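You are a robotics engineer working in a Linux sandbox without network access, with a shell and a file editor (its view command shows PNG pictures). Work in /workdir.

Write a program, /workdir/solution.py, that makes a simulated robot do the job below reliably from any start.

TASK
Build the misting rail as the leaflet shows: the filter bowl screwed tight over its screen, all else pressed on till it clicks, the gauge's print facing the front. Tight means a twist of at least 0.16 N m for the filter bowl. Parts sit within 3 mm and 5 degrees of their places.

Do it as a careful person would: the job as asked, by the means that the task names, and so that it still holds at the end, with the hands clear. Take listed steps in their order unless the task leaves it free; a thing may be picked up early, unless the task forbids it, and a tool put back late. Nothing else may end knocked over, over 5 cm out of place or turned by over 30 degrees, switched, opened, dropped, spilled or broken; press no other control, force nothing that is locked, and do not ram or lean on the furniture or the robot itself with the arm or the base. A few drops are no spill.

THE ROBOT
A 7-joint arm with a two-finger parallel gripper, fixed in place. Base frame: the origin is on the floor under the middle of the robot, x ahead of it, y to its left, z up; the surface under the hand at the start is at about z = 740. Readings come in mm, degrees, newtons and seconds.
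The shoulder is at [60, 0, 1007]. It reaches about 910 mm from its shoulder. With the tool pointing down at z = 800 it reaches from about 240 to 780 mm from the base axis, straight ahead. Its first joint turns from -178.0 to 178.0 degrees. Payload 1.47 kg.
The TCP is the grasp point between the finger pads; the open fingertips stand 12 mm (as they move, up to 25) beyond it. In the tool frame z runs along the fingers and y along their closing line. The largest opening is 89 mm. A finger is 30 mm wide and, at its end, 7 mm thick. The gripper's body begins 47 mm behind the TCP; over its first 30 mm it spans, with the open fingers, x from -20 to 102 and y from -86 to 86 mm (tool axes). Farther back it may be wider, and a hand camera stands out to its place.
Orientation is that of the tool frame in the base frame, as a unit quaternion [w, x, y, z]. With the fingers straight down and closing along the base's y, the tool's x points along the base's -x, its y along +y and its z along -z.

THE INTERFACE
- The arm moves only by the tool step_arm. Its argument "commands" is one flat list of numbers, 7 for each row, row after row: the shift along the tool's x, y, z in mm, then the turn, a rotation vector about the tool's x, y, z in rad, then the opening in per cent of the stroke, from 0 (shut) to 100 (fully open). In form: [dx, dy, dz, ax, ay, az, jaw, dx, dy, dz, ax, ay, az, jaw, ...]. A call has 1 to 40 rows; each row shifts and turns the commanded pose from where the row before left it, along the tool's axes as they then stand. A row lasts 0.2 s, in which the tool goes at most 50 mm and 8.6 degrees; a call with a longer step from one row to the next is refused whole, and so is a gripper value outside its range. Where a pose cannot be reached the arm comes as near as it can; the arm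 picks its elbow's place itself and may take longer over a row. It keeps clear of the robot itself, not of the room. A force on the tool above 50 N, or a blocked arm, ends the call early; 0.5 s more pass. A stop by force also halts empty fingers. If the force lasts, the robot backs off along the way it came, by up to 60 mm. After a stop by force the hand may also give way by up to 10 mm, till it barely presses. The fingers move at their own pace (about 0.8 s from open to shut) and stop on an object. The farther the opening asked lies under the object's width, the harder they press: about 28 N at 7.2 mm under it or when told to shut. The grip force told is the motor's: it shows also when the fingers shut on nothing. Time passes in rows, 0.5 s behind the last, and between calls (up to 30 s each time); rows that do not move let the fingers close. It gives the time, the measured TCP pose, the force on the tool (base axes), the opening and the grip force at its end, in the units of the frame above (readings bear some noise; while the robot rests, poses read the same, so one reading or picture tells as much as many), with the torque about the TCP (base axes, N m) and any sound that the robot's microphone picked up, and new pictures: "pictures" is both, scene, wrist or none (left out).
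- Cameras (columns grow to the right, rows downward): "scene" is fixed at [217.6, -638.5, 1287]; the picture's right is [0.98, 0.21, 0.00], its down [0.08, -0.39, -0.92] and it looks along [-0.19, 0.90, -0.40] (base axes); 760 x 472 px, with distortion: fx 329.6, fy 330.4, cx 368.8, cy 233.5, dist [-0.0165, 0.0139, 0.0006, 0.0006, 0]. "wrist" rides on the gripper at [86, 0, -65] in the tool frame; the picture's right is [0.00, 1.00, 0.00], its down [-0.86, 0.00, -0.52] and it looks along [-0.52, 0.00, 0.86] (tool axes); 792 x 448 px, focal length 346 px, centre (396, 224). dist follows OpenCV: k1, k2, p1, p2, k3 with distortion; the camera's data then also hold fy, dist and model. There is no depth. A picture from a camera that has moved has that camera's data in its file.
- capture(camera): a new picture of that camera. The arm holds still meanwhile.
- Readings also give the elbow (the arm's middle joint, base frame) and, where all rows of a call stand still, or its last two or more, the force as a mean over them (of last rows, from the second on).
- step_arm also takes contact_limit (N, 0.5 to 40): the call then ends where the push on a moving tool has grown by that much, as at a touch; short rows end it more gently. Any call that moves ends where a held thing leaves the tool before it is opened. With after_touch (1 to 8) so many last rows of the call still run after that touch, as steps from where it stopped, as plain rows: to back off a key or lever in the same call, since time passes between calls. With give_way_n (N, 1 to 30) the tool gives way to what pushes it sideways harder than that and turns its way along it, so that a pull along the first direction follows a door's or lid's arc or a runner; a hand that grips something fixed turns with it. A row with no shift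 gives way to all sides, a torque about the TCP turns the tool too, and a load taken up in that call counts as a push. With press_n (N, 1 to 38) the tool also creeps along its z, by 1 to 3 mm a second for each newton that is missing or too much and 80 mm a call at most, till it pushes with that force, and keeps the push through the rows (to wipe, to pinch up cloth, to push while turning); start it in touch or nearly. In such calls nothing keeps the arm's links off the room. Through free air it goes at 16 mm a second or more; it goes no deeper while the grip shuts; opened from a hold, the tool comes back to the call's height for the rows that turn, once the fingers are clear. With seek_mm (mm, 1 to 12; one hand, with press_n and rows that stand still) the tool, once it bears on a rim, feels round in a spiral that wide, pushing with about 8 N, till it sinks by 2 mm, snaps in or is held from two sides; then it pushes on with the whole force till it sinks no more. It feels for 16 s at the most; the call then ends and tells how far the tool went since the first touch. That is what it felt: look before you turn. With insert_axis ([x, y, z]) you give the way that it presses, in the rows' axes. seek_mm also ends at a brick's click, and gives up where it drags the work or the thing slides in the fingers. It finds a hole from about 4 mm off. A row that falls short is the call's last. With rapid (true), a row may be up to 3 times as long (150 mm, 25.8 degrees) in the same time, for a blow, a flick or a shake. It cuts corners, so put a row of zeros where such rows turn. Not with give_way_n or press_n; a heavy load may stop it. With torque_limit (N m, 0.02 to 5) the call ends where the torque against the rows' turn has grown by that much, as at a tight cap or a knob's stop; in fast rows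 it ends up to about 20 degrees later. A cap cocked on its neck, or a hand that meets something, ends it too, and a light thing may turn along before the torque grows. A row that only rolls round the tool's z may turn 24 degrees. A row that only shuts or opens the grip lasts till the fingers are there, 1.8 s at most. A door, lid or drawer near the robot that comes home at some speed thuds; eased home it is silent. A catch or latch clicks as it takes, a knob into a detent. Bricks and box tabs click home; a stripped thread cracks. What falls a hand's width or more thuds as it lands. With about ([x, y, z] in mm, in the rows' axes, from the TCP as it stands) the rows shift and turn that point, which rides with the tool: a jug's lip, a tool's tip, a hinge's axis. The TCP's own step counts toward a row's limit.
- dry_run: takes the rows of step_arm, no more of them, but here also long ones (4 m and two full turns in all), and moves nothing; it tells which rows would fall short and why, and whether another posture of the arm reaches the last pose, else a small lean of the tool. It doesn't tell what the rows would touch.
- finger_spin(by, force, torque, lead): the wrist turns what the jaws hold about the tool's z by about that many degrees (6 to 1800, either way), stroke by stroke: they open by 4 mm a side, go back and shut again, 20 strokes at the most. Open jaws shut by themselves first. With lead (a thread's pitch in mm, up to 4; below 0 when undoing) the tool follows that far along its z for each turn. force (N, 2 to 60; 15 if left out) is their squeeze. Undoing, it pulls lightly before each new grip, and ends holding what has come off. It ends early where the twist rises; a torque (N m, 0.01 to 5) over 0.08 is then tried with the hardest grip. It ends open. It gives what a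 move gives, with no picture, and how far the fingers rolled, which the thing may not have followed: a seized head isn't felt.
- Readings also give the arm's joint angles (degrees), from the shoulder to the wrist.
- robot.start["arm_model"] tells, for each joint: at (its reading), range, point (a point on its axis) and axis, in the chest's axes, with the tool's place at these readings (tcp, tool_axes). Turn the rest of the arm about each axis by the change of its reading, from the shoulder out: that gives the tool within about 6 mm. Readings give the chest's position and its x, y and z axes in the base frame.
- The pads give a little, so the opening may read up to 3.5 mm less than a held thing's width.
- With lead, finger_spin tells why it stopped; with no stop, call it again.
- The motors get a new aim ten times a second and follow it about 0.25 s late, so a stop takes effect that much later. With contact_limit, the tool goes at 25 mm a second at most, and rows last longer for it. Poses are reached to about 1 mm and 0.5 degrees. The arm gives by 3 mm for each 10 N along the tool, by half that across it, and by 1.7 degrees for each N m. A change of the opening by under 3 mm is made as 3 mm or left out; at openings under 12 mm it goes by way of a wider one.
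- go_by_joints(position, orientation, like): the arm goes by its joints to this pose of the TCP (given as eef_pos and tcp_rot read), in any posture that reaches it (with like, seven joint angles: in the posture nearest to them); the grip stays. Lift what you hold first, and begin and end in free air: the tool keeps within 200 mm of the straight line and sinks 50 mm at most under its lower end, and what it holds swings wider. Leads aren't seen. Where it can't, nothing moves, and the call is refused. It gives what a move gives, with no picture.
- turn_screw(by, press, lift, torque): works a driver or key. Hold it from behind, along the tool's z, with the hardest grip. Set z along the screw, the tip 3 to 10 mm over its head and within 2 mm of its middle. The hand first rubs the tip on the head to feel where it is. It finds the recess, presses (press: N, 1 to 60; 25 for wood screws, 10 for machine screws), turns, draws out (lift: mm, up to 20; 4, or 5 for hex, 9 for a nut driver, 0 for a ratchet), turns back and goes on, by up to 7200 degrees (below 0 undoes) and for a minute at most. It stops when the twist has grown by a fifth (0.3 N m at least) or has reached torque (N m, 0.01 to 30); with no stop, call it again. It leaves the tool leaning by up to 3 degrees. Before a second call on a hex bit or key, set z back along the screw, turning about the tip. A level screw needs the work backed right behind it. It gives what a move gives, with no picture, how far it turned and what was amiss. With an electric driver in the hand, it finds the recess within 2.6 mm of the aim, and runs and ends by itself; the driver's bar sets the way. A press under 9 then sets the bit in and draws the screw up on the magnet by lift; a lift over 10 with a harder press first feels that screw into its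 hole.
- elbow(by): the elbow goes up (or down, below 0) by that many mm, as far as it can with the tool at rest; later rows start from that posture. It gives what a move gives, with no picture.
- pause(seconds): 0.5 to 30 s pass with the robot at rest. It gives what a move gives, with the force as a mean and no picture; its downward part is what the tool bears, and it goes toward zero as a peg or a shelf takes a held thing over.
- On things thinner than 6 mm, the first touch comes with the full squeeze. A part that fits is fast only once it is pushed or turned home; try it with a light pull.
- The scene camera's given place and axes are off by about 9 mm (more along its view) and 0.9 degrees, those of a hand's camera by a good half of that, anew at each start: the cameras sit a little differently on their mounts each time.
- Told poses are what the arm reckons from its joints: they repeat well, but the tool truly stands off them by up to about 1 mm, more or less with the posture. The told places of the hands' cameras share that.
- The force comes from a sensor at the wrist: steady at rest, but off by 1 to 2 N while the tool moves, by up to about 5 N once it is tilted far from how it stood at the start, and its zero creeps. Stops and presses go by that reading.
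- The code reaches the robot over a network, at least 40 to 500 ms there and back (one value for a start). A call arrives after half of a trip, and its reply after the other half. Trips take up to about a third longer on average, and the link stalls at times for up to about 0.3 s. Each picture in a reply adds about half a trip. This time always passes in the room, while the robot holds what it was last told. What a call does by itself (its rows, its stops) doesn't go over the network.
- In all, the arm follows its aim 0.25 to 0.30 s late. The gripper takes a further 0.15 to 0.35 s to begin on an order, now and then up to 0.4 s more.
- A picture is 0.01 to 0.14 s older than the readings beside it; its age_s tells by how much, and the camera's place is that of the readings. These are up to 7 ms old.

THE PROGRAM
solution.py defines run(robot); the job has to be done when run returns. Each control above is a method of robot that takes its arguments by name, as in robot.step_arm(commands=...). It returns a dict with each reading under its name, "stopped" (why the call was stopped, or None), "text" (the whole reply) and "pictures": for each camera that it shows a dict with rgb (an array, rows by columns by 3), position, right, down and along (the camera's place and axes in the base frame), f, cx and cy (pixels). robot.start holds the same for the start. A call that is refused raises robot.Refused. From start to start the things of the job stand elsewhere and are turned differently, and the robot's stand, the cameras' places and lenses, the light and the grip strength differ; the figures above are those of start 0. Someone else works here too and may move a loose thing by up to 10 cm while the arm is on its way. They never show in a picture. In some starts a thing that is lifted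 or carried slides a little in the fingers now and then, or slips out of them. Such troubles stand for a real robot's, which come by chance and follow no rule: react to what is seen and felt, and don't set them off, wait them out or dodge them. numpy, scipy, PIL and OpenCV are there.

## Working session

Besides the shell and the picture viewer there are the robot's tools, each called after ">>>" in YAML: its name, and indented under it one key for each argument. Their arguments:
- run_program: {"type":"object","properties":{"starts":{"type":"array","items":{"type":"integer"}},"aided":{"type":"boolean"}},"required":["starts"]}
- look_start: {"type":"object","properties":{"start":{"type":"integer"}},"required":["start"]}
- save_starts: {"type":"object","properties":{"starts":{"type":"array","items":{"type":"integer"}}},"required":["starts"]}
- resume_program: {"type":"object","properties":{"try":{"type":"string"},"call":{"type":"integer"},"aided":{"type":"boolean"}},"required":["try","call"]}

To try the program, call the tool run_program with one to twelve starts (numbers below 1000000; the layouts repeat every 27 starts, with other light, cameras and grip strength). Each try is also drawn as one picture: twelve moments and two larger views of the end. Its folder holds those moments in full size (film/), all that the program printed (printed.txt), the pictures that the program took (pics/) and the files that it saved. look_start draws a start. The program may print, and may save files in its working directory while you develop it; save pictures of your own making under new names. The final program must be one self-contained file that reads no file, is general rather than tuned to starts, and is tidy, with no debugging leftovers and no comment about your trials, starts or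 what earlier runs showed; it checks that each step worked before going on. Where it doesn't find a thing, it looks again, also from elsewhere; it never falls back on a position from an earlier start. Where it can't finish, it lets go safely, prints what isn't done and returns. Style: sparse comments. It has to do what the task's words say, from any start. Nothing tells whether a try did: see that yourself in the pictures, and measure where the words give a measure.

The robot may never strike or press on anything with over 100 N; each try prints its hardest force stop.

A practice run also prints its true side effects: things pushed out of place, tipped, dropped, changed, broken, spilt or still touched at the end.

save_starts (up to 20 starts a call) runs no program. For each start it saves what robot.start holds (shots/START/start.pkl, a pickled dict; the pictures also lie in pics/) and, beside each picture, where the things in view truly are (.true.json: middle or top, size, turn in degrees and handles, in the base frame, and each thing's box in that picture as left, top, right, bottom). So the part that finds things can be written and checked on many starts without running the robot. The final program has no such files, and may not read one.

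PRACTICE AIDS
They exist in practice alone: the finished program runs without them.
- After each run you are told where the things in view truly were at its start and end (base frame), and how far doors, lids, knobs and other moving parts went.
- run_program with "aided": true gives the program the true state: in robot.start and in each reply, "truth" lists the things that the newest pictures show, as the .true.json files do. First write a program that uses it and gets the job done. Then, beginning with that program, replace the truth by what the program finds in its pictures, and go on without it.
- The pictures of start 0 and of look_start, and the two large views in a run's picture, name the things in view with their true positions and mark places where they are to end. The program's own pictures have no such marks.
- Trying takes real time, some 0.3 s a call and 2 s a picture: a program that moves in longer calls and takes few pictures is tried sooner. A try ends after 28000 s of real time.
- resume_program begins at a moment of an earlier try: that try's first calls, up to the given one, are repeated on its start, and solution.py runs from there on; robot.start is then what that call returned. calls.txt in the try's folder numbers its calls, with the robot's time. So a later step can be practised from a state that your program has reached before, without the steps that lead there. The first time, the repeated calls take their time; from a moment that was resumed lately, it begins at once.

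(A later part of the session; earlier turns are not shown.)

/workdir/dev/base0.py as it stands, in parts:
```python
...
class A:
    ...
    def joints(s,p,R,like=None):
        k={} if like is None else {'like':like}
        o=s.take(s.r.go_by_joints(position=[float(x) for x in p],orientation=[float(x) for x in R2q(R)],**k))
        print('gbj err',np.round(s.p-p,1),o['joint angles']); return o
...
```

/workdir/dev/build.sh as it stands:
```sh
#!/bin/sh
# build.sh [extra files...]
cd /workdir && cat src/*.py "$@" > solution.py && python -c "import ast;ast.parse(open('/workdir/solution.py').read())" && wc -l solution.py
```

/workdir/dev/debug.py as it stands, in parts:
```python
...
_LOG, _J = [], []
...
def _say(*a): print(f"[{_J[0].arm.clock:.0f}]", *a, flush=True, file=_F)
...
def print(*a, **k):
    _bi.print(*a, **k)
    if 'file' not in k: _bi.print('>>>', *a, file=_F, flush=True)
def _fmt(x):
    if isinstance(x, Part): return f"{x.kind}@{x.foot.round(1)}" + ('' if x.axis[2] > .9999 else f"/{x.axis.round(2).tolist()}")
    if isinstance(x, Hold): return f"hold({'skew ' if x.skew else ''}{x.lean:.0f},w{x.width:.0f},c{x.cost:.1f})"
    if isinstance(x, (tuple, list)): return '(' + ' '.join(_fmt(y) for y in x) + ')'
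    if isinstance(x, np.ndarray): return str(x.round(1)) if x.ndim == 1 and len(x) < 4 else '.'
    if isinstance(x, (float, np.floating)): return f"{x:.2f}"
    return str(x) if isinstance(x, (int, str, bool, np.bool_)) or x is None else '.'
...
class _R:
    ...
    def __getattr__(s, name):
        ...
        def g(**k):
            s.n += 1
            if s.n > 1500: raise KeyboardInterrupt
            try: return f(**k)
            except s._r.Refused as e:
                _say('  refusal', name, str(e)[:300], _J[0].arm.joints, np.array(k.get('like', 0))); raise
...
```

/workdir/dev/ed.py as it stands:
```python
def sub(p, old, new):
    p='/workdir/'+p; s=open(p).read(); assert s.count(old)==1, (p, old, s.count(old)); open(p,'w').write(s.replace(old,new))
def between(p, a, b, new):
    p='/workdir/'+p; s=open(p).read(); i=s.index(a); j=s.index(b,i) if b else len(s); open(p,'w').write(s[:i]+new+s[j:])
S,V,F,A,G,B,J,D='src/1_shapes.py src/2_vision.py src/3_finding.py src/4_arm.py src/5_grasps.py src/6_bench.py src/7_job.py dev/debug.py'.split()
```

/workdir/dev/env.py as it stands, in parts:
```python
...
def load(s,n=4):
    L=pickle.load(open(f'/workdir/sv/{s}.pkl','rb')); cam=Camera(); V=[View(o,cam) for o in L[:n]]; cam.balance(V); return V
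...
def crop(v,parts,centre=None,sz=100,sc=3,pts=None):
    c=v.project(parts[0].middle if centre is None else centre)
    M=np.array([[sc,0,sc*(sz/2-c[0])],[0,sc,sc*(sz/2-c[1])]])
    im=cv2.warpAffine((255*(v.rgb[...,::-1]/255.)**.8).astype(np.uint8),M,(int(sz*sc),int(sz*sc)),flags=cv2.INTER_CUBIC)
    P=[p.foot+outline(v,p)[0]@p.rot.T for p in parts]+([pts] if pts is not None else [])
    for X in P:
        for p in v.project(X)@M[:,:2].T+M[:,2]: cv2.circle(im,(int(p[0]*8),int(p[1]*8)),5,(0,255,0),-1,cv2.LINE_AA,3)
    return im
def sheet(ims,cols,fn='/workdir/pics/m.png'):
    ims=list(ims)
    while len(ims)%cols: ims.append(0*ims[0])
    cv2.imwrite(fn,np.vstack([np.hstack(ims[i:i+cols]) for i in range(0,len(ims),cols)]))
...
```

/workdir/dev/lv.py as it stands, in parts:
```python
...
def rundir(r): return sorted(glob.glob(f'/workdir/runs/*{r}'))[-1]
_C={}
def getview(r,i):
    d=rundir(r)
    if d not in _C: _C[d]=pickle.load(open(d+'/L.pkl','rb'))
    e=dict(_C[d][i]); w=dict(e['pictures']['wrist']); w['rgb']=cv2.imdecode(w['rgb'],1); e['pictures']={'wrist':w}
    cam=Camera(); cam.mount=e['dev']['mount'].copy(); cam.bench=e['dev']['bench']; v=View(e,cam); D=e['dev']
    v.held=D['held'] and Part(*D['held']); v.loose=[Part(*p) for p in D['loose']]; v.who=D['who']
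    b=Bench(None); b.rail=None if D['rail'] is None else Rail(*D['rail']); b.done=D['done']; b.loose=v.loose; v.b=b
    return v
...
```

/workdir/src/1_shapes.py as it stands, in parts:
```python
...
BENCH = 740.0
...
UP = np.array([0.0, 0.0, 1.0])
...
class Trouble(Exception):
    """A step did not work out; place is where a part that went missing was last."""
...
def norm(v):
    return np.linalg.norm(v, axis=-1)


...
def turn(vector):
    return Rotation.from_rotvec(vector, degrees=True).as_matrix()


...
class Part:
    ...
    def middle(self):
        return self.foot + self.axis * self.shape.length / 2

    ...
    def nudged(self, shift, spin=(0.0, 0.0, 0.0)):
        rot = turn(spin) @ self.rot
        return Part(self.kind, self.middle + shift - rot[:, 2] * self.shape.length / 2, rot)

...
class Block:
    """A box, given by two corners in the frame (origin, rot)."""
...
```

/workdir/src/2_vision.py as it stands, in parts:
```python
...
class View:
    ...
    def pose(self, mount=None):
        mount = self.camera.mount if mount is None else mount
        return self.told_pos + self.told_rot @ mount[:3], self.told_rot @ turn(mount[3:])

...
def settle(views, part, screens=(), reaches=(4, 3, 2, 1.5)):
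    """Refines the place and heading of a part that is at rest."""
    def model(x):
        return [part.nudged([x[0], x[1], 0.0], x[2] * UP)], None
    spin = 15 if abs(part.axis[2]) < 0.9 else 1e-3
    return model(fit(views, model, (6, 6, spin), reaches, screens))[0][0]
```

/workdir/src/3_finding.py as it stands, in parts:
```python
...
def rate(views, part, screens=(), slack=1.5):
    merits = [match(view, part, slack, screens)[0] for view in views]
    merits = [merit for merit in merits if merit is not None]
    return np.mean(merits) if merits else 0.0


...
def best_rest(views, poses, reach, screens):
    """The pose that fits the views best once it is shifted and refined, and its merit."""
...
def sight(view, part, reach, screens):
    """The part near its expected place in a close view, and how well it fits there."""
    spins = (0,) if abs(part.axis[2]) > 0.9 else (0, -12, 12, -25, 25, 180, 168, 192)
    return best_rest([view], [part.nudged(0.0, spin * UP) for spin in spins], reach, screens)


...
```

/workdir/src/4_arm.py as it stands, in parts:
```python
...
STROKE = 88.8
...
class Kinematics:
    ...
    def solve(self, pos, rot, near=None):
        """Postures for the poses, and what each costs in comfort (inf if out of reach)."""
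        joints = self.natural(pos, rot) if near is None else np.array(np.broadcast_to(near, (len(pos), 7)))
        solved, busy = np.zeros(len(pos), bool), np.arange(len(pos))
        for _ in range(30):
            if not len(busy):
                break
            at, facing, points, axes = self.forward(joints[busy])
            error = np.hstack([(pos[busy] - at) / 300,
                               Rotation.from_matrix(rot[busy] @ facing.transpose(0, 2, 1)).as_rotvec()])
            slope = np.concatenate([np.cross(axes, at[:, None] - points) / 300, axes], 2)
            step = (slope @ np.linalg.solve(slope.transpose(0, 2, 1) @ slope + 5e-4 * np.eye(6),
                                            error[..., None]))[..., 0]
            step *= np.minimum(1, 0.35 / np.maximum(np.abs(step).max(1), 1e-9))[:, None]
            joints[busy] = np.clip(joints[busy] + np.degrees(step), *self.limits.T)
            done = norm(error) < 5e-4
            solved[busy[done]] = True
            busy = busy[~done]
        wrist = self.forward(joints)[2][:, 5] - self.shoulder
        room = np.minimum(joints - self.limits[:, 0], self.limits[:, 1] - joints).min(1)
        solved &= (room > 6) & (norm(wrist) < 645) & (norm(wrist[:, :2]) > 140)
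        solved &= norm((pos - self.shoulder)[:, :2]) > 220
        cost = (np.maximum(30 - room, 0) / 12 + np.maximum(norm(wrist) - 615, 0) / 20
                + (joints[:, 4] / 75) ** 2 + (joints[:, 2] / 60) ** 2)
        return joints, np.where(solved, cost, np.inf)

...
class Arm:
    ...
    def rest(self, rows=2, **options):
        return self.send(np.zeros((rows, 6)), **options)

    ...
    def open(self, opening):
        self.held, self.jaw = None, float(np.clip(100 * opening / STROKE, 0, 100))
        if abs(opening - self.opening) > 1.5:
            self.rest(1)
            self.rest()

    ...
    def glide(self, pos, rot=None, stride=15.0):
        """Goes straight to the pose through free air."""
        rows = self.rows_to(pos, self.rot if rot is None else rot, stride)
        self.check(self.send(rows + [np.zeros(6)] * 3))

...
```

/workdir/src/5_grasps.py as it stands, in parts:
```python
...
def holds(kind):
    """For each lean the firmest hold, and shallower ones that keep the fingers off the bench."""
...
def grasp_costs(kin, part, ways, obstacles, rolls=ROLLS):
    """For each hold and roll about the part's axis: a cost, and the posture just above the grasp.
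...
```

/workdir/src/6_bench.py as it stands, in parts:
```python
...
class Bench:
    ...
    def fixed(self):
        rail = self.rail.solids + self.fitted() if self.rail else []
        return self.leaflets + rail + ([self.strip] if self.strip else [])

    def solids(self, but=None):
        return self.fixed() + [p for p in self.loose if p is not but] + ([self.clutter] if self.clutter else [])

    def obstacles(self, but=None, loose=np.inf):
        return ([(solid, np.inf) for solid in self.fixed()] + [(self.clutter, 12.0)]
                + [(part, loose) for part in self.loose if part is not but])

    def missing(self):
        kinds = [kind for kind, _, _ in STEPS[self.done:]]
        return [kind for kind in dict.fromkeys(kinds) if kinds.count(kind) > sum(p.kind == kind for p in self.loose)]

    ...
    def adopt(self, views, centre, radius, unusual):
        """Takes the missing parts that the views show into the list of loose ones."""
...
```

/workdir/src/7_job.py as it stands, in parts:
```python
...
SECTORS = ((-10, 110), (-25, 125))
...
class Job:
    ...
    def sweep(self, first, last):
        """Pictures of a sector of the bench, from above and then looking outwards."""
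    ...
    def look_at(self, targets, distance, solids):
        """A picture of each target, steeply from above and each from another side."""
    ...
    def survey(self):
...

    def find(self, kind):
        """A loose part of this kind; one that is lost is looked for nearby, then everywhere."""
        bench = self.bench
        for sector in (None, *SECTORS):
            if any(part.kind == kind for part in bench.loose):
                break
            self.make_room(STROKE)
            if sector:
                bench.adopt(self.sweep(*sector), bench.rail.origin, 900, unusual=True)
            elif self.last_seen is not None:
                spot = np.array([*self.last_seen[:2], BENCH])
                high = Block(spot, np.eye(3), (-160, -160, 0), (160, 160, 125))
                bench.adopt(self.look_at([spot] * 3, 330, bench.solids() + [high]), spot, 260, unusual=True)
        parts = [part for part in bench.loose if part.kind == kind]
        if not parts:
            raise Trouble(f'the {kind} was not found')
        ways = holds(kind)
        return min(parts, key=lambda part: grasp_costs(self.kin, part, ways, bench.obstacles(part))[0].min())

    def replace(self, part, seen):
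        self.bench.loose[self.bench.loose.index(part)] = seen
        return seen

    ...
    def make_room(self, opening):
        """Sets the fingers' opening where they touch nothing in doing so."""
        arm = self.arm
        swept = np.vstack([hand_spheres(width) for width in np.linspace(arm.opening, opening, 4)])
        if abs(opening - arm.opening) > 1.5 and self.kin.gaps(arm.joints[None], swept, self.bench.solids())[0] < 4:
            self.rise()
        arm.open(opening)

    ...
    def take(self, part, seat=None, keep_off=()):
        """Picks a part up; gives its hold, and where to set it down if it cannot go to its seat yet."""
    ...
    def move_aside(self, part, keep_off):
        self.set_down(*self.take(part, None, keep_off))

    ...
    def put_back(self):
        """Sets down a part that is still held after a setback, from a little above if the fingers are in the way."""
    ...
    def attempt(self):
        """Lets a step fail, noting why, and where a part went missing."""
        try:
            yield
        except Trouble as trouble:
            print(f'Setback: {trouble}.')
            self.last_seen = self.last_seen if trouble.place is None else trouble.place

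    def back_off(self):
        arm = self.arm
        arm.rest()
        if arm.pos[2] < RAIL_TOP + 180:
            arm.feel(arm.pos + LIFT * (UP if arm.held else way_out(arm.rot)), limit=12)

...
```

```bash
cd /workdir; cat > /tmp/e.py <<'E'
exec(open('/workdir/dev/ed.py').read())
sub(A,'''        solved &= norm((pos - self.shoulder)[:, :2]) > 220
        cost = (np.maximum(30 - room, 0) / 12 + np.maximum(norm(wrist) - 615, 0) / 20
                + (joints[:, 4] / 75) ** 2 + (joints[:, 2] / 60) ** 2)''','''        solved &= (norm((pos - self.shoulder)[:, :2]) > 220) & (joints[:, 5] < 117)
        cost = (np.maximum(30 - room, 0) / 12 + np.maximum(norm(wrist) - 615, 0) / 20
                + (joints[:, 4] / 75) ** 2 + (joints[:, 2] / 60) ** 2 + np.maximum(joints[:, 5] - 100, 0) / 10)''')
E
python3 /tmp/e.py; python3 dev/t7.py 3 8 9 10 19 2>&1 | cut -c1-400; cat > dev/x2.py <<'E'


_DROP = [None]
_rise = Job.rise
def _dr(self):
    a = self.arm
    if a.held and _DROP[0] is not None:
        rng, _DROP[0] = _DROP[0], None
        a.glide(a.pos + rng.uniform(18, 45) * UP, stride=8)
        kick = rng.normal(0, 5, 2)
        a.jaw = 100 * (a.opening + 5) / STROKE
        kind, a.held = a.held.kind, None
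        a.robot.step_arm(commands=[0, 0, 0, 0, 0, 0, a.jaw] * 2 + [*(np.r_[kick, 8] @ a.rot), 0, 0, 0, a.jaw] * 2); a.rest(6)
        raise Trouble(f'dropped the {kind}', a.pos)
    _rise(self)
Job.rise = _dr
def _build(self):
    b = self.bench; self.survey(); rng = np.random.default_rng(int(abs(b.rail.pose[0]) * 100))
    todo = [p for p in b.loose if 'riser' in p.kind] + [p for p in b.loose if 'riser' not in p.kind]
    for p in todo:
        if p not in b.loose: continue
        _DROP[0] = rng; self.setbacks = 0
        with self.attempt(): self.take(p)
        if _DROP[0] is not None: _DROP[0] = None; print('no drop', p.kind); continue
        before, n0, ok = list(b.loose), len(_LOG), False
        for k in range(3):
            with self.attempt(): self.back_off()
            with self.attempt():
                if self.arm.held: self.put_back()
                keep = b.loose[:]; miss = b.missing
                b.missing = lambda: [] if any(q.kind == p.kind and q not in before for q in b.loose) else [p.kind]
                try:
                    self.search(p.kind)
                finally: b.missing = miss
                q = [q for q in b.loose if q.kind == p.kind and q not in before]
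                if not q: raise Trouble('not found')
                _say('FOUND', _fmt(q[0]))
                self.move_aside(q[0], ()); ok = True
            if ok: break
            self.setbacks += 1
        T = [(t['centre'], t.get('tilt'), t['yaw']) for e in _LOG[n0:n0 + 3] for t in e.get('truth', []) if t['name'] == p.kind and all(norm(np.array(t['centre']) - o.middle) > 8 for o in before)]
        _say('RESULT', p.kind, 'OK' if ok else 'FAIL', k, f'#{n0}', 'from', p.middle.round(), 'truth', T[:1])
Job.build = _build
E
cat > /tmp/e.py <<'E'
exec(open('/workdir/dev/ed.py').read())
between(J,"    def find(self, kind):","    def replace(",'''    def search(self, kind):
        """Looks for a part that is lost, first near where it was last and then everywhere."""
        bench = self.bench
        for sector in (None, *SECTORS):
            if kind not in bench.missing():
                break
            self.make_room(STROKE)
            if sector:
                bench.adopt(self.sweep(*sector), bench.rail.origin, 900, unusual=True)
            elif self.last_seen is not None:
                spot = np.array([*self.last_seen[:2], BENCH])
                high = Block(spot, np.eye(3), (-160, -160, 0), (160, 160, 125))
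                bench.adopt(self.look_at([spot] * 3, 330, bench.solids() + [high]), spot, 260, unusual=True)

    def find(self, kind):
        """The loose part of this kind that is easiest to take."""
        bench = self.bench
        self.search(kind)
        parts = [part for part in bench.loose if part.kind == kind]
        if not parts:
            raise Trouble(f'the {kind} was not found')
        ways = holds(kind)
        return min(parts, key=lambda part: grasp_costs(self.kin, part, ways, bench.obstacles(part))[0].min())

''')
E
python3 /tmp/e.py; sed -i 's/if s.n > 1500/if s.n > 2500/' dev/debug.py; dev/build.sh dev/debug.py dev/x2.py
```

```text
3 13s short @468 15 | orange@549 -90>lie 60 | orange@520 75 | blue n@606 75 | blue n@559 105>lie 75
8 13s filter@633 90>lie 60>up 0 | short @419 -15 | orange@543 60 | orange@784 -60>lie 90 | blue n@615 75 | blue n@692 75
9 12s SLIDE [-25.   0.] 0 | filter@864 -45>lie 60>up 0 | valve @816 30 | short @518 15 | orange@596 60 | orange@500 75 | blue n@463 75 | blue n@447 75
10 13s SLIDE [-25.   0.] 1 | blue n@649 -90>lie | filter@733 105>lie 60>up 0 | short @557 15 | short @556 -15 | long r@558 15 | long r@563 15 | orange@590 75 | orange@470 60 | blue n@568 75 | blue n@821 60
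19 15s valve @798 30 | short @427 -15 | orange@443 75 | orange@407 75 | blue n@464 75 | blue n@317 75
2105 solution.py
```

>>> run_program:
  starts: [4,8,14,18,26]
  aided: true

```text
start 4: the program ran to its end; ended at 1204 s after 610 calls; force stops 0; side effects: none; picture: runs/030_start4/film.png
truly, at the start (base frame, mm): mist manifold middle [469.0, 287.0, 768.0], turned 134.0 degrees; filter screen middle [227.0, 351.0, 757.0], turned -110.0 degrees; filter bowl middle [433.0, 543.0, 767.0], turned -83.0 degrees; valve wheel middle [250.0, 547.0, 753.0], turned 166.0 degrees; pressure gauge middle [223.0, 271.0, 755.0], turned -104.0 degrees; long riser middle [362.0, 196.0, 808.0], turned -29.0 degrees; blue nozzle middle [617.0, 276.0, 750.0], turned -27.0 degrees; short riser middle [477.0, 131.0, 788.0], turned -29.0 degrees; orange nozzle middle [594.0, 52.0, 750.0], turned -14.0 degrees; short riser middle [438.0, 153.0, 788.0], turned -29.0 degrees; orange nozzle middle [332.0, 139.0, 750.0], turned -16.0 degrees; long riser middle [400.0, 174.0, 808.0], turned -29.0 degrees; blue nozzle middle [539.0, 85.0, 750.0], turned -153.0 degrees; peg strip middle [419.0, 164.0, 753.0], turned -29.0 degrees
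truly, at the end (base frame, mm): mist manifold middle [469.0, 287.0, 768.0], turned 134.0 degrees; filter screen middle [239.0, 371.0, 757.0], turned -101.0 degrees; filter bowl middle [289.0, 347.0, 767.0], turned -110.0 degrees; valve wheel middle [431.0, 453.0, 756.0], turned -45.0 degrees; pressure gauge middle [539.0, 370.0, 755.0], turned -150.0 degrees; long riser middle [264.0, 454.0, 793.0], turned -4.0 degrees; blue nozzle middle [612.0, 299.0, 750.0], turned -135.0 degrees; short riser middle [492.0, 430.0, 773.0], turned 2.0 degrees; orange nozzle middle [611.0, 95.0, 750.0], turned 135.0 degrees; short riser middle [312.0, 287.0, 773.0], turned 2.0 degrees; orange nozzle middle [360.0, 275.0, 753.0], turned 72.0 degrees; long riser middle [336.0, 515.0, 748.0], turned -90.0 degrees; blue nozzle middle [544.0, 55.0, 750.0], turned 134.0 degrees; peg strip middle [419.0, 164.0, 753.0], turned -29.0 degrees
Setback: dropped the long riser.
Setback: dropped the long riser.
Setback: dropped the short riser.
Setback: dropped the short riser.
Setback: dropped the pressure gauge.
Setback: dropped the valve wheel.
Setback: dropped the filter screen.
Setback: dropped the blue nozzle.
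Setback: dropped the orange nozzle.
Setback: dropped the filter bowl.
Setback: dropped the blue nozzle.
Setback: dropped the orange nozzle.
Not fitted: filter screen, filter bowl, valve wheel, pressure gauge, short riser, short riser, long riser, long riser, orange nozzle, orange nozzle, blue nozzle, blue nozzle

start 8: the program ran to its end; ended at 1290 s after 618 calls; force stops 0; side effects: none; picture: runs/030_start8/film.png
truly, at the start (base frame, mm): mist manifold middle [271.0, 536.0, 768.0], turned 177.0 degrees; filter screen middle [-46.0, 526.0, 757.0], turned -94.0 degrees; filter bowl middle [-9.0, 656.0, 759.0], turned 101.0 degrees; valve wheel middle [87.0, 637.0, 753.0], turned 78.0 degrees; pressure gauge middle [-12.0, 388.0, 755.0], turned 14.0 degrees; long riser middle [179.0, 371.0, 808.0], turned -4.0 degrees; blue nozzle middle [482.0, 433.0, 750.0], turned -97.0 degrees; short riser middle [311.0, 362.0, 788.0], turned -4.0 degrees; orange nozzle middle [524.0, 617.0, 750.0], turned -156.0 degrees; short riser middle [267.0, 365.0, 788.0], turned -4.0 degrees; orange nozzle middle [469.0, 374.0, 750.0], turned 78.0 degrees; long riser middle [223.0, 368.0, 808.0], turned -4.0 degrees; blue nozzle middle [544.0, 478.0, 750.0], turned -108.0 degrees; peg strip middle [245.0, 366.0, 753.0], turned -4.0 degrees; blue seedling pot middle [-210.0, 428.0, 787.0], turned 99.0 degrees; pink seedling pot middle [-225.0, 528.0, 787.0], turned 81.0 degrees
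truly, at the end (base frame, mm): mist manifold middle [271.0, 536.0, 768.0], turned 177.0 degrees; filter screen middle [-48.0, 529.0, 757.0], turned -94.0 degrees; filter bowl middle [0.0, 650.0, 758.0], turned 0.0 degrees; valve wheel middle [264.0, 445.0, 753.0], turned 64.0 degrees; pressure gauge middle [2.0, 400.0, 760.0], turned 90.0 degrees; long riser middle [24.0, 480.0, 793.0], turned 12.0 degrees; blue nozzle middle [468.0, 433.0, 750.0], turned 135.0 degrees; short riser middle [24.0, 564.0, 773.0], turned 38.0 degrees; orange nozzle middle [337.0, 445.0, 750.0], turned -90.0 degrees; short riser middle [396.0, 421.0, 773.0], turned -16.0 degrees; orange nozzle middle [445.0, 360.0, 750.0], turned 89.0 degrees; long riser middle [84.0, 434.0, 793.0], turned 15.0 degrees; blue nozzle middle [193.0, 446.0, 750.0], turned 89.0 degrees; peg strip middle [245.0, 366.0, 753.0], turned -4.0 degrees
Setback: dropped the long riser.
Setback: dropped the long riser.
Setback: dropped the short riser.
Setback: dropped the short riser.
Setback: dropped the pressure gauge.
Setback: dropped the filter screen.
Setback: dropped the valve wheel.
Setback: dropped the orange nozzle.
Setback: dropped the orange nozzle.
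Setback: dropped the filter bowl.
Setback: dropped the blue nozzle.
Setback: dropped the blue nozzle.
Not fitted: filter screen, filter bowl, valve wheel, pressure gauge, short riser, short riser, long riser, long riser, orange nozzle, orange nozzle, blue nozzle, blue nozzle

start 14: the program ran to its end; ended at 1155 s after 653 calls; force stops 0; side effects: none; picture: runs/030_start14/film.png
truly, at the start (base frame, mm): mist manifold middle [704.0, 158.0, 768.0], turned -94.0 degrees; filter screen middle [623.0, 333.0, 757.0], turned -24.0 degrees; filter bowl middle [644.0, 419.0, 759.0], turned 78.0 degrees; valve wheel middle [582.0, 151.0, 753.0], turned 158.0 degrees; pressure gauge middle [521.0, 266.0, 755.0], turned -22.0 degrees; long riser middle [513.0, 176.0, 808.0], turned -89.0 degrees; blue nozzle middle [591.0, 17.0, 750.0], turned 103.0 degrees; short riser middle [515.0, 44.0, 788.0], turned -89.0 degrees; orange nozzle middle [508.0, -156.0, 750.0], turned 128.0 degrees; short riser middle [515.0, 88.0, 788.0], turned -89.0 degrees; orange nozzle middle [497.0, -105.0, 750.0], turned -85.0 degrees; long riser middle [514.0, 132.0, 808.0], turned -89.0 degrees; blue nozzle middle [440.0, 33.0, 750.0], turned -168.0 degrees; pale slat middle [673.0, -445.0, 747.0], turned 1.0 degrees; pale slat middle [673.0, -495.0, 747.0], turned -1.0 degrees; pale slat middle [673.0, -545.0, 747.0], turned -1.0 degrees
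truly, at the end (base frame, mm): mist manifold middle [704.0, 158.0, 768.0], turned -94.0 degrees; filter screen middle [612.0, 311.0, 757.0], turned -14.0 degrees; filter bowl middle [640.0, 394.0, 759.0], turned 135.0 degrees; valve wheel middle [599.0, 167.0, 753.0], turned 164.0 degrees; pressure gauge middle [527.0, 276.0, 760.0], turned 0.0 degrees; long riser middle [600.0, 238.0, 793.0], turned -89.0 degrees; blue nozzle middle [600.0, 11.0, 751.0], turned 150.0 degrees; short riser middle [600.0, 83.0, 773.0], turned -84.0 degrees; orange nozzle middle [551.0, -35.0, 750.0], turned 90.0 degrees; short riser middle [491.0, -37.0, 773.0], turned -121.0 degrees; orange nozzle middle [516.0, -122.0, 750.0], turned -45.0 degrees; long riser middle [599.0, -73.0, 793.0], turned -118.0 degrees; blue nozzle middle [473.0, 33.0, 750.0], turned 77.0 degrees; blue seedling pot middle [528.0, 610.0, 787.0], turned 9.0 degrees; pink seedling pot middle [628.0, 625.0, 787.0], turned -9.0 degrees; yellow seedling pot middle [728.0, 625.0, 787.0], turned 0.0 degrees
Setback: dropped the long riser.
Setback: dropped the long riser.
Setback: dropped the short riser.
Setback: dropped the short riser.
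Setback: dropped the pressure gauge.
Setback: dropped the valve wheel.
Setback: dropped the filter screen.
Setback: dropped the blue nozzle.
Setback: dropped the orange nozzle.
Setback: dropped the orange nozzle.
Setback: dropped the blue nozzle.
Setback: no grasp of the blue nozzle was found.
Setback: no grasp of the blue nozzle was found.
Setback: no grasp of the blue nozzle was found.
Setback: dropped the filter bowl.
Not fitted: filter screen, filter bowl, valve wheel, pressure gauge, short riser, short riser, long riser, long riser, orange nozzle, orange nozzle, blue nozzle, blue nozzle

start 18: the program ran to its end; ended at 1259 s after 582 calls; force stops 0; side effects: none; picture: runs/030_start18/film.png
truly, at the start (base frame, mm): mist manifold middle [622.0, 249.0, 768.0], turned -85.0 degrees; filter screen middle [583.0, 540.0, 757.0], turned -96.0 degrees; filter bowl middle [559.0, 477.0, 759.0], turned -47.0 degrees; valve wheel middle [434.0, 476.0, 753.0], turned -29.0 degrees; pressure gauge middle [447.0, 334.0, 755.0], turned 137.0 degrees; long riser middle [419.0, 255.0, 808.0], turned -87.0 degrees; blue nozzle middle [423.0, -10.0, 750.0], turned -170.0 degrees; short riser middle [426.0, 123.0, 788.0], turned -87.0 degrees; orange nozzle middle [530.0, 8.0, 750.0], turned -64.0 degrees; short riser middle [423.0, 167.0, 788.0], turned -87.0 degrees; orange nozzle middle [341.0, 143.0, 750.0], turned -89.0 degrees; long riser middle [421.0, 211.0, 808.0], turned -87.0 degrees; blue nozzle middle [469.0, 39.0, 750.0], turned 112.0 degrees; pale slat middle [573.0, -395.0, 747.0], turned 1.0 degrees; peg strip middle [422.0, 189.0, 753.0], turned -87.0 degrees; pale slat middle [573.0, -445.0, 747.0], turned -1.0 degrees
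truly, at the end (base frame, mm): mist manifold middle [622.0, 249.0, 768.0], turned -85.0 degrees; filter screen middle [434.0, 468.0, 757.0], turned -128.0 degrees; filter bowl middle [520.0, 490.0, 759.0], turned -46.0 degrees; valve wheel middle [504.0, 323.0, 753.0], turned 6.0 degrees; pressure gauge middle [422.0, 360.0, 755.0], turned 141.0 degrees; long riser middle [515.0, 228.0, 793.0], turned -102.0 degrees; blue nozzle middle [431.0, -12.0, 750.0], turned -53.0 degrees; short riser middle [491.0, 408.0, 773.0], turned -67.0 degrees; orange nozzle middle [539.0, -1.0, 753.0], turned 126.0 degrees; short riser middle [527.0, 95.0, 773.0], turned -99.0 degrees; orange nozzle middle [504.0, 164.0, 750.0], turned -136.0 degrees; long riser middle [368.0, 236.0, 756.0], turned -148.0 degrees; blue nozzle middle [481.0, 58.0, 750.0], turned -46.0 degrees; peg strip middle [422.0, 189.0, 753.0], turned -87.0 degrees
Setback: dropped the long riser.
Setback: dropped the long riser.
Setback: there is no way to take the long riser.
Setback: there is no way to take the long riser.
Setback: there is no way to take the long riser.
Setback: dropped the short riser.
Setback: dropped the short riser.
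Setback: dropped the pressure gauge.
Setback: dropped the valve wheel.
Setback: dropped the filter screen.
Setback: dropped the orange nozzle.
Setback: dropped the blue nozzle.
Setback: dropped the orange nozzle.
Setback: dropped the blue nozzle.
Setback: dropped the filter bowl.
Not fitted: filter screen, filter bowl, valve wheel, pressure gauge, short riser, short riser, long riser, long riser, orange nozzle, orange nozzle, blue nozzle, blue nozzle

start 26: the program ran to its end; ended at 1139 s after 601 calls; force stops 0; side effects: none; picture: runs/030_start26/film.png
truly, at the start (base frame, mm): mist manifold middle [702.0, 55.0, 768.0], turned 94.0 degrees; filter screen middle [573.0, 524.0, 757.0], turned -111.0 degrees; filter bowl middle [662.0, 483.0, 767.0], turned -79.0 degrees; valve wheel middle [560.0, 439.0, 753.0], turned 90.0 degrees; pressure gauge middle [589.0, 303.0, 755.0], turned 19.0 degrees; long riser middle [514.0, 264.0, 808.0], turned -92.0 degrees; blue nozzle middle [511.0, -99.0, 750.0], turned 55.0 degrees; short riser middle [509.0, 132.0, 788.0], turned -92.0 degrees; orange nozzle middle [579.0, -16.0, 750.0], turned -96.0 degrees; short riser middle [511.0, 176.0, 788.0], turned -92.0 degrees; orange nozzle middle [473.0, 73.0, 750.0], turned 9.0 degrees; long riser middle [512.0, 220.0, 808.0], turned -92.0 degrees; blue nozzle middle [606.0, 44.0, 750.0], turned 86.0 degrees; peg strip middle [512.0, 198.0, 753.0], turned -92.0 degrees
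truly, at the end (base frame, mm): mist manifold middle [702.0, 55.0, 768.0], turned 94.0 degrees; filter screen middle [588.0, 252.0, 757.0], turned 99.0 degrees; filter bowl middle [552.0, 323.0, 767.0], turned 179.0 degrees; valve wheel middle [576.0, 432.0, 753.0], turned 86.0 degrees; pressure gauge middle [613.0, 312.0, 755.0], turned 21.0 degrees; long riser middle [504.0, -1.0, 793.0], turned -121.0 degrees; blue nozzle middle [528.0, -85.0, 751.0], turned -72.0 degrees; short riser middle [601.0, 191.0, 773.0], turned -91.0 degrees; orange nozzle middle [602.0, -37.0, 750.0], turned 179.0 degrees; short riser middle [528.0, 359.0, 773.0], turned -82.0 degrees; orange nozzle middle [492.0, 60.0, 750.0], turned 0.0 degrees; long riser middle [600.0, 119.0, 793.0], turned -91.0 degrees; blue nozzle middle [576.0, 59.0, 750.0], turned 45.0 degrees; peg strip middle [511.0, 198.0, 753.0], turned -92.0 degrees
Setback: dropped the long riser.
Setback: dropped the long riser.
Setback: dropped the short riser.
Setback: dropped the short riser.
Setback: dropped the pressure gauge.
Setback: dropped the filter screen.
Setback: dropped the valve wheel.
Setback: dropped the blue nozzle.
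Setback: dropped the blue nozzle.
Setback: dropped the orange nozzle.
Setback: dropped the orange nozzle.
Setback: dropped the filter bowl.
Not fitted: filter screen, filter bowl, valve wheel, pressure gauge, short riser, short riser, long riser, long riser, orange nozzle, orange nozzle, blue nozzle, blue nozzle
```

```bash
cd /workdir; grep -h "RESULT\|FOUND" runs/030_*/log.txt | grep -i "riser" | cut -c7-140 | awk '/FOUND/{f=$0} /RESULT/{print $2,$4,$5,$6,substr($0,index($0,"truth")+5), "|", substr(f,index(f,"@"))}' | head -24; grep -A14 "dropped the blue" runs/030_start14/log.txt | tail -14 | cut -c1-200
```

```text
long OK 0 #20  [([515.0, 132.0, 808.0], 0, -98.0)] | @[514.8 133.2 755. ]
long OK 0 #26  [([514.0, 176.0, 808.0], 0, -90.0)] | @[514.5 177.2 755. ]
short OK 0 #32  [([516.0, 88.0, 788.0], 0, -101.0)] | @[515.9  89.1 755. ]
short OK 0 #38  [([516.0, 44.0, 788.0], 0, -84.0)] | @[515.8  44.9 755. ]
long OK 0 #20  [([418.0, 255.0, 808.0], 0, -92.0)] | @[419.2 254.3 755. ]
long FAIL 2 #26  [([368.0, 236.0, 756.0], 101, -147.0)] | @[337.  251.4 748.4]/[0.9, -0.44, 0.0]
short OK 0 #31  [([423.0, 167.0, 788.0], 0, -88.0)] | @[424.2 166.6 755. ]
short OK 0 #37  [([426.0, 123.0, 788.0], 0, -85.0)] | @[426.5 122.4 755. ]
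long OK 0 #20  [([514.0, 265.0, 808.0], 0, -91.0)] | @[513.4 265.1 755. ]
long OK 0 #26  [([512.0, 220.0, 808.0], 0, -81.0)] | @[511.7 220.2 755. ]
short OK 0 #32  [([510.0, 132.0, 788.0], 0, -91.0)] | @[509.5 132.7 755. ]
short OK 0 #38  [([510.0, 177.0, 788.0], 0, -102.0)] | @[510.1 177.2 755. ]
long OK 0 #20  [([362.0, 196.0, 808.0], 0, -34.0)] | @[361.5 197.1 755. ]
long OK 0 #26  [([275.0, 198.0, 748.0], 90, 22.0)] | @[295.4 149.8 748.4]/[-0.38, 0.93, 0.0]
short OK 0 #32  [([477.0, 131.0, 788.0], 0, -28.0)] | @[477.  131.7 755. ]
short OK 0 #38  [([438.0, 153.0, 788.0], 0, -28.0)] | @[438.2 153.9 755. ]
long OK 0 #20  [([223.0, 367.0, 808.0], 0, -5.0)] | @[223.2 366.8 755. ]
long OK 0 #26  [([180.0, 370.0, 808.0], 0, -8.0)] | @[180.  369.6 755. ]
short OK 0 #32  [([267.0, 365.0, 788.0], 0, -5.0)] | @[267.1 364.6 755. ]
short OK 0 #38  [([311.0, 362.0, 788.0], 0, -2.0)] | @[310.8 361.8 755. ]
[997] adopt  -> None [] 
[997] FOUND blue nozzle@[459.8  36.6 750. ]/[0.98, -0.22, 0.0]
[997] plan (blue nozzle@[459.8  36.6 750. ]/[0.98, -0.22, 0.0] None ()) -> (hold(75,w20,c2.7) . . blue nozzle@[418.5  36.  750. ]/[1.0, 0.0, 0.0])  
[1006] sight  -> (0.60 blue nozzle@[478.5  32.4 750. ]/[-0.97, 0.22, 0.0]) #97 
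[1006] plan (blue nozzle@[478.5  32.4 750. ]/[-0.97, 0.22, 0.0] None ()) -> (hold(-90,w20,c1.4) . . blue nozzle@[422.5  45.5 750. ]/[0.71, -0.71, 0.0])  
[1010] sight  -> (0.80 blue nozzle@[459.6  36.6 750. ]/[0.97, -0.23, 0.0]) #98 
[1010] plan (blue nozzle@[459.6  36.6 750. ]/[0.97, -0.23, 0.0] None ()) -> (hold(75,w20,c2.7) . . blue nozzle@[418.5  36.  750. ]/[1.0, 0.0, 0.0])  
[1014] sight  -> (0.58 blue nozzle@[479.   32.3 750. ]/[-0.98, 0.22, 0.0]) #99 
[1014] plan (blue nozzle@[479.   32.3 750. ]/[-0.98, 0.22, 0.0] None ()) -> (hold(-90,w20,c1.4) . . blue nozzle@[422.5  45.5 750. ]/[0.71, -0.71, 0.0])  
[1018] sight  -> (0.80 blue nozzle@[459.7  36.6 750. ]/[0.97, -0.23, 0.0]) #100 
[1018] plan (blue nozzle@[459.7  36.6 750. ]/[0.97, -0.23, 0.0] None ()) -> (hold(75,w20,c2.7) . . blue nozzle@[418.5  36.  750. ]/[1.0, 0.0, 0.0])  
[1021] sight  -> (0.64 blue nozzle@[478.6  32.5 750. ]/[-0.98, 0.22, 0.0]) #101 
>>> Setback: no grasp of the blue nozzle was found.
[1027] FOUND blue nozzle@[478.6  32.5 750. ]/[-0.98, 0.22, 0.0]
```

```bash
cd /workdir; cat > /tmp/a1.py <<'E'
__name__='x'
exec(open('/workdir/dev/lv.py').read())
ims=[]
r='030_start14'
v=getview(r,97); p=v.loose[-1]; q=settle([v],p); m,s=sight(v,p,14,v.b.fixed()); print(rate([v],q),q.foot,m,s.foot)
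print([(t['centre'],t.get('tilt'),t['yaw']) for t in _C[rundir(r)][97]['truth'] if 'blue n' in t['name']])
ims=[crop(v,[],p.middle,sz=90,sc=4),crop(v,[q],p.middle,sz=90,sc=4),crop(v,[s],p.middle,sz=90,sc=4)]
r='030_start18'
for i in (26,27,28):
    v=getview(r,i); ims.append(crop(v,[],np.array([368,236,756.]),sz=180,sc=2))
sheet(ims,3)
E
python3 /tmp/a1.py
```

```text
0.6119017324734598 [459.99  36.84 750.  ] 0.6080464379807772 [459.97  36.77 750.  ]
[([600.0, 11.0, 751.0], 134, 150.0), ([473.0, 33.0, 750.0], 90, 77.0)]
```

View /workdir/pics/m.png

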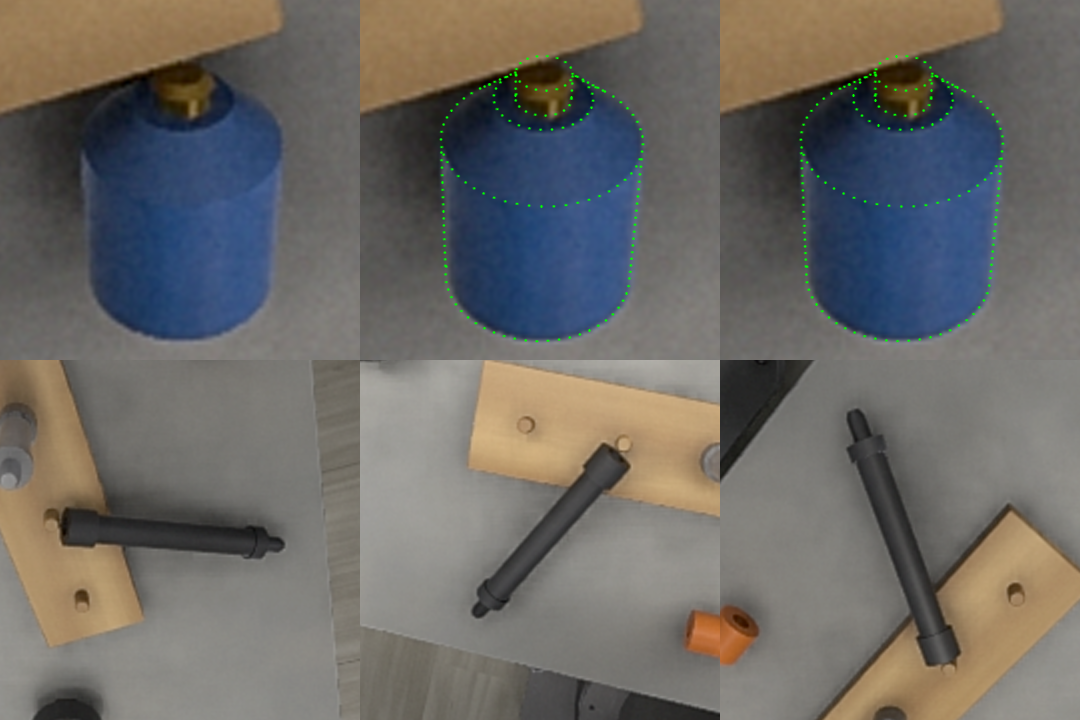

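```bash
cd /workdir; grep -h "RESULT\|FOUND" runs/030_*/log.txt | grep -v "riser" | sed 's/^\[[0-9]*\] //' | awk '/FOUND/{f=$0} /RESULT/{print $2,$4,$5,$6,substr($0,index($0,"truth")+8), "|", substr(f,index(f,"@"))}' | sort | tr -d '[]()' | sed 's/\.0,/,/g' | cut -c1-100; python3 - <<'E'
import pickle
TR=pickle.load(open('/workdir/sv/truth.pkl','rb'))
print([t for t in TR[1] if 'strip' in t['name']])
E
```

```text
blue FAIL 2 #94 473, 33, 750, 90, 77.0 | @459.4  35.9 750. /0.98, -0.2, 0.0
blue OK 0 #62 534, -107, 751, 134, -55.0 | @ 528.2 -118.6  750. /0.46, 0.89, 0.0
blue OK 0 #62 585, 7, 751, 134, 105.0 | @583.5  17.  750. /0.15, -0.99, 0.0
blue OK 0 #62 617, 276, 750, 90, -117.0 | @605.7 283.6 750. /0.89, -0.46, 0.0
blue OK 0 #67 491, 35, 750, 90, 15.0 | @494.2  21.  750. /-0.24, 0.97, 0.0
blue OK 0 #68 621, 43, 750, 90, -4.0 | @619.1  30.3 750. /0.09, 1, 0.0
blue OK 0 #79 424, -8, 750, 87, 92.0 | @437.6  -7.1 750. /-0.99, -0.17, 0.0
blue OK 0 #80 482, 435, 750, 90, 174.0 | @483.8 447.9 750. /-0.1, -1, 0.0
blue OK 0 #80 518, 133, 750, 89, -64.0 | @530.7 139.8 750. /-0.9, -0.43, 0.0
blue OK 0 #86 511, 429, 750, 90, 142.0 | @502.  418.1 750. /0.61, 0.79, 0.0
filter OK 0 #113 631, 403, 759, 90, 166.0 | @624.4 377.5 759.3/0.24, 0.97, 0.0
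filter OK 0 #50 -46, 526, 757, 0, -104.0 | @-45.4 525.7 740. 
filter OK 0 #50 572, 524, 757, 0, -117.0 | @571.5 524.  740. 
filter OK 0 #55 583, 540, 757, 0, -106.0 | @582.6 540.4 740. 
filter OK 0 #56 227, 351, 757, 0, -121.0 | @226.4 352.3 740. 
filter OK 0 #56 623, 333, 757, 0, -24.0 | @623.2 333.9 740. 
filter OK 0 #74 1, 652, 758, 90, 6.0 | @  3.8 624.5 759.3/-0.09, 1, 0.0
filter OK 0 #74 433, 543, 767, 0, -81.0 | @432.6 545.3 740. 
filter OK 0 #85 543, 518, 759, 90, 55.0 | @520.3 533.5 759.3/0.83, -0.56, 0.0
filter OK 0 #86 653, 489, 767, 0, -72.0 | @653.3 489.8 740. 
orange OK 0 #61 334, 103, 750, 87, 22.0 | @340.1  88.2 750. /-0.37, 0.93, 0.0
orange OK 0 #62 554, 646, 750, 90, -55.0 | @542.7 637.9 750. /0.82, 0.57, 0.0
orange OK 0 #68 467, 373, 750, 90, -12.0 | @464.3 358.8 750. /0.2, 0.98, 0.0
orange OK 0 #68 511, 33, 750, 90, 57.0 | @500.1  41.4 750. /0.84, -0.55, 0.0
orange OK 0 #73 527, 26, 753, 0, 126.0 | @527.2  25.3 740. 
orange OK 0 #74 475, 60, 750, 90, -26.0 | @468.4  48.8 750. /0.45, 0.89, 0.0
orange OK 0 #80 584, -15, 750, 90, -6.0 | @584.8  -0.8 750. /-0.09, -1, 0.0
orange OK 0 #82 494, -197, 750, 90, 180.0 | @ 494.5 -209.   750. /0.02, 1, 0.0
orange OK 0 #86 305, 143, 753, 0, 153.0 | @305.8 144.2 740. 
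orange OK 0 #88 498, -101, 750, 90, 6.0 | @497.  -86.2 750. /0.11, -0.99, 0.0
pressure OK 0 #43 447, 334, 755, 0, 141.0 | @447.6 333.3 740. 
pressure OK 0 #44 -7, 424, 757, 55, -59.0 | @-15.  415.8 748.3/0.58, 0.56, 0.59
pressure OK 0 #44 223, 271, 755, 0, -101.0 | @222.9 272.8 740. 
pressure OK 0 #44 574, 263, 755, 180, -161.0 | @574.6 264.1 770. /0, 0, -1.0
pressure OK 0 #44 590, 306, 755, 0, 21.0 | @589.2 306.4 740. 
valve OK 0 #49 434, 476, 753, 0, -35.0 | @434.6 475.8 740. 
valve OK 0 #50 257, 559, 754, 61, 151.0 | @248.  551.6 747.9/0.59, 0.67, 0.45
valve OK 0 #50 583, 151, 753, 0, 164.0 | @582.8 152.6 740. 
valve OK 0 #56 560, 440, 753, 0, 85.0 | @559.8 440.3 740. 
valve OK 0 #56 87, 637, 753, 0, 85.0 | @ 87.1 635.9 740. 
[{'name': 'peg strip', 'centre': [473.0, 241.0, 753.0], 'size': [180.0, 50.0, 26.0], 'yaw': -94.0, 'tilt': 0, 'foot_top_z': [740.0, 766.0]}]
```

```bash
cd /workdir; cat > /tmp/a1.py <<'E'
__name__='x'
exec(open('/workdir/dev/lv.py').read())
r='030_start14'
v=getview(r,97); p=v.loose[-1]
for dx in (0,-2,-4):
  for h in (27,15):
    strip=Block(np.array([514.3+dx,110,740.]),turn(-89*UP),(-92,-27,0),(92,27,h))
    sc=v.b.fixed()+[strip]
    print(dx,h,[ (round(float(m),2),s.foot.round()) for m,s in (best_rest([v],[p.nudged(0.,a*UP)],14,sc) for a in (0,180))])
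E
python3 /tmp/a1.py
```

```text
0 27 [(0.0, array([460.,  37., 750.])), (0.62, array([479.,  32., 750.]))]
0 15 [(0.66, array([460.,  37., 750.])), (0.47, array([479.,  32., 750.]))]
-2 27 [(0.0, array([460.,  37., 750.])), (0.66, array([479.,  32., 750.]))]
-2 15 [(0.69, array([460.,  37., 750.])), (0.48, array([479.,  32., 750.]))]
-4 27 [(0.0, array([460.,  37., 750.])), (0.0, array([479.,  32., 750.]))]
-4 15 [(0.68, array([460.,  37., 750.])), (0.53, array([479.,  32., 750.]))]
```

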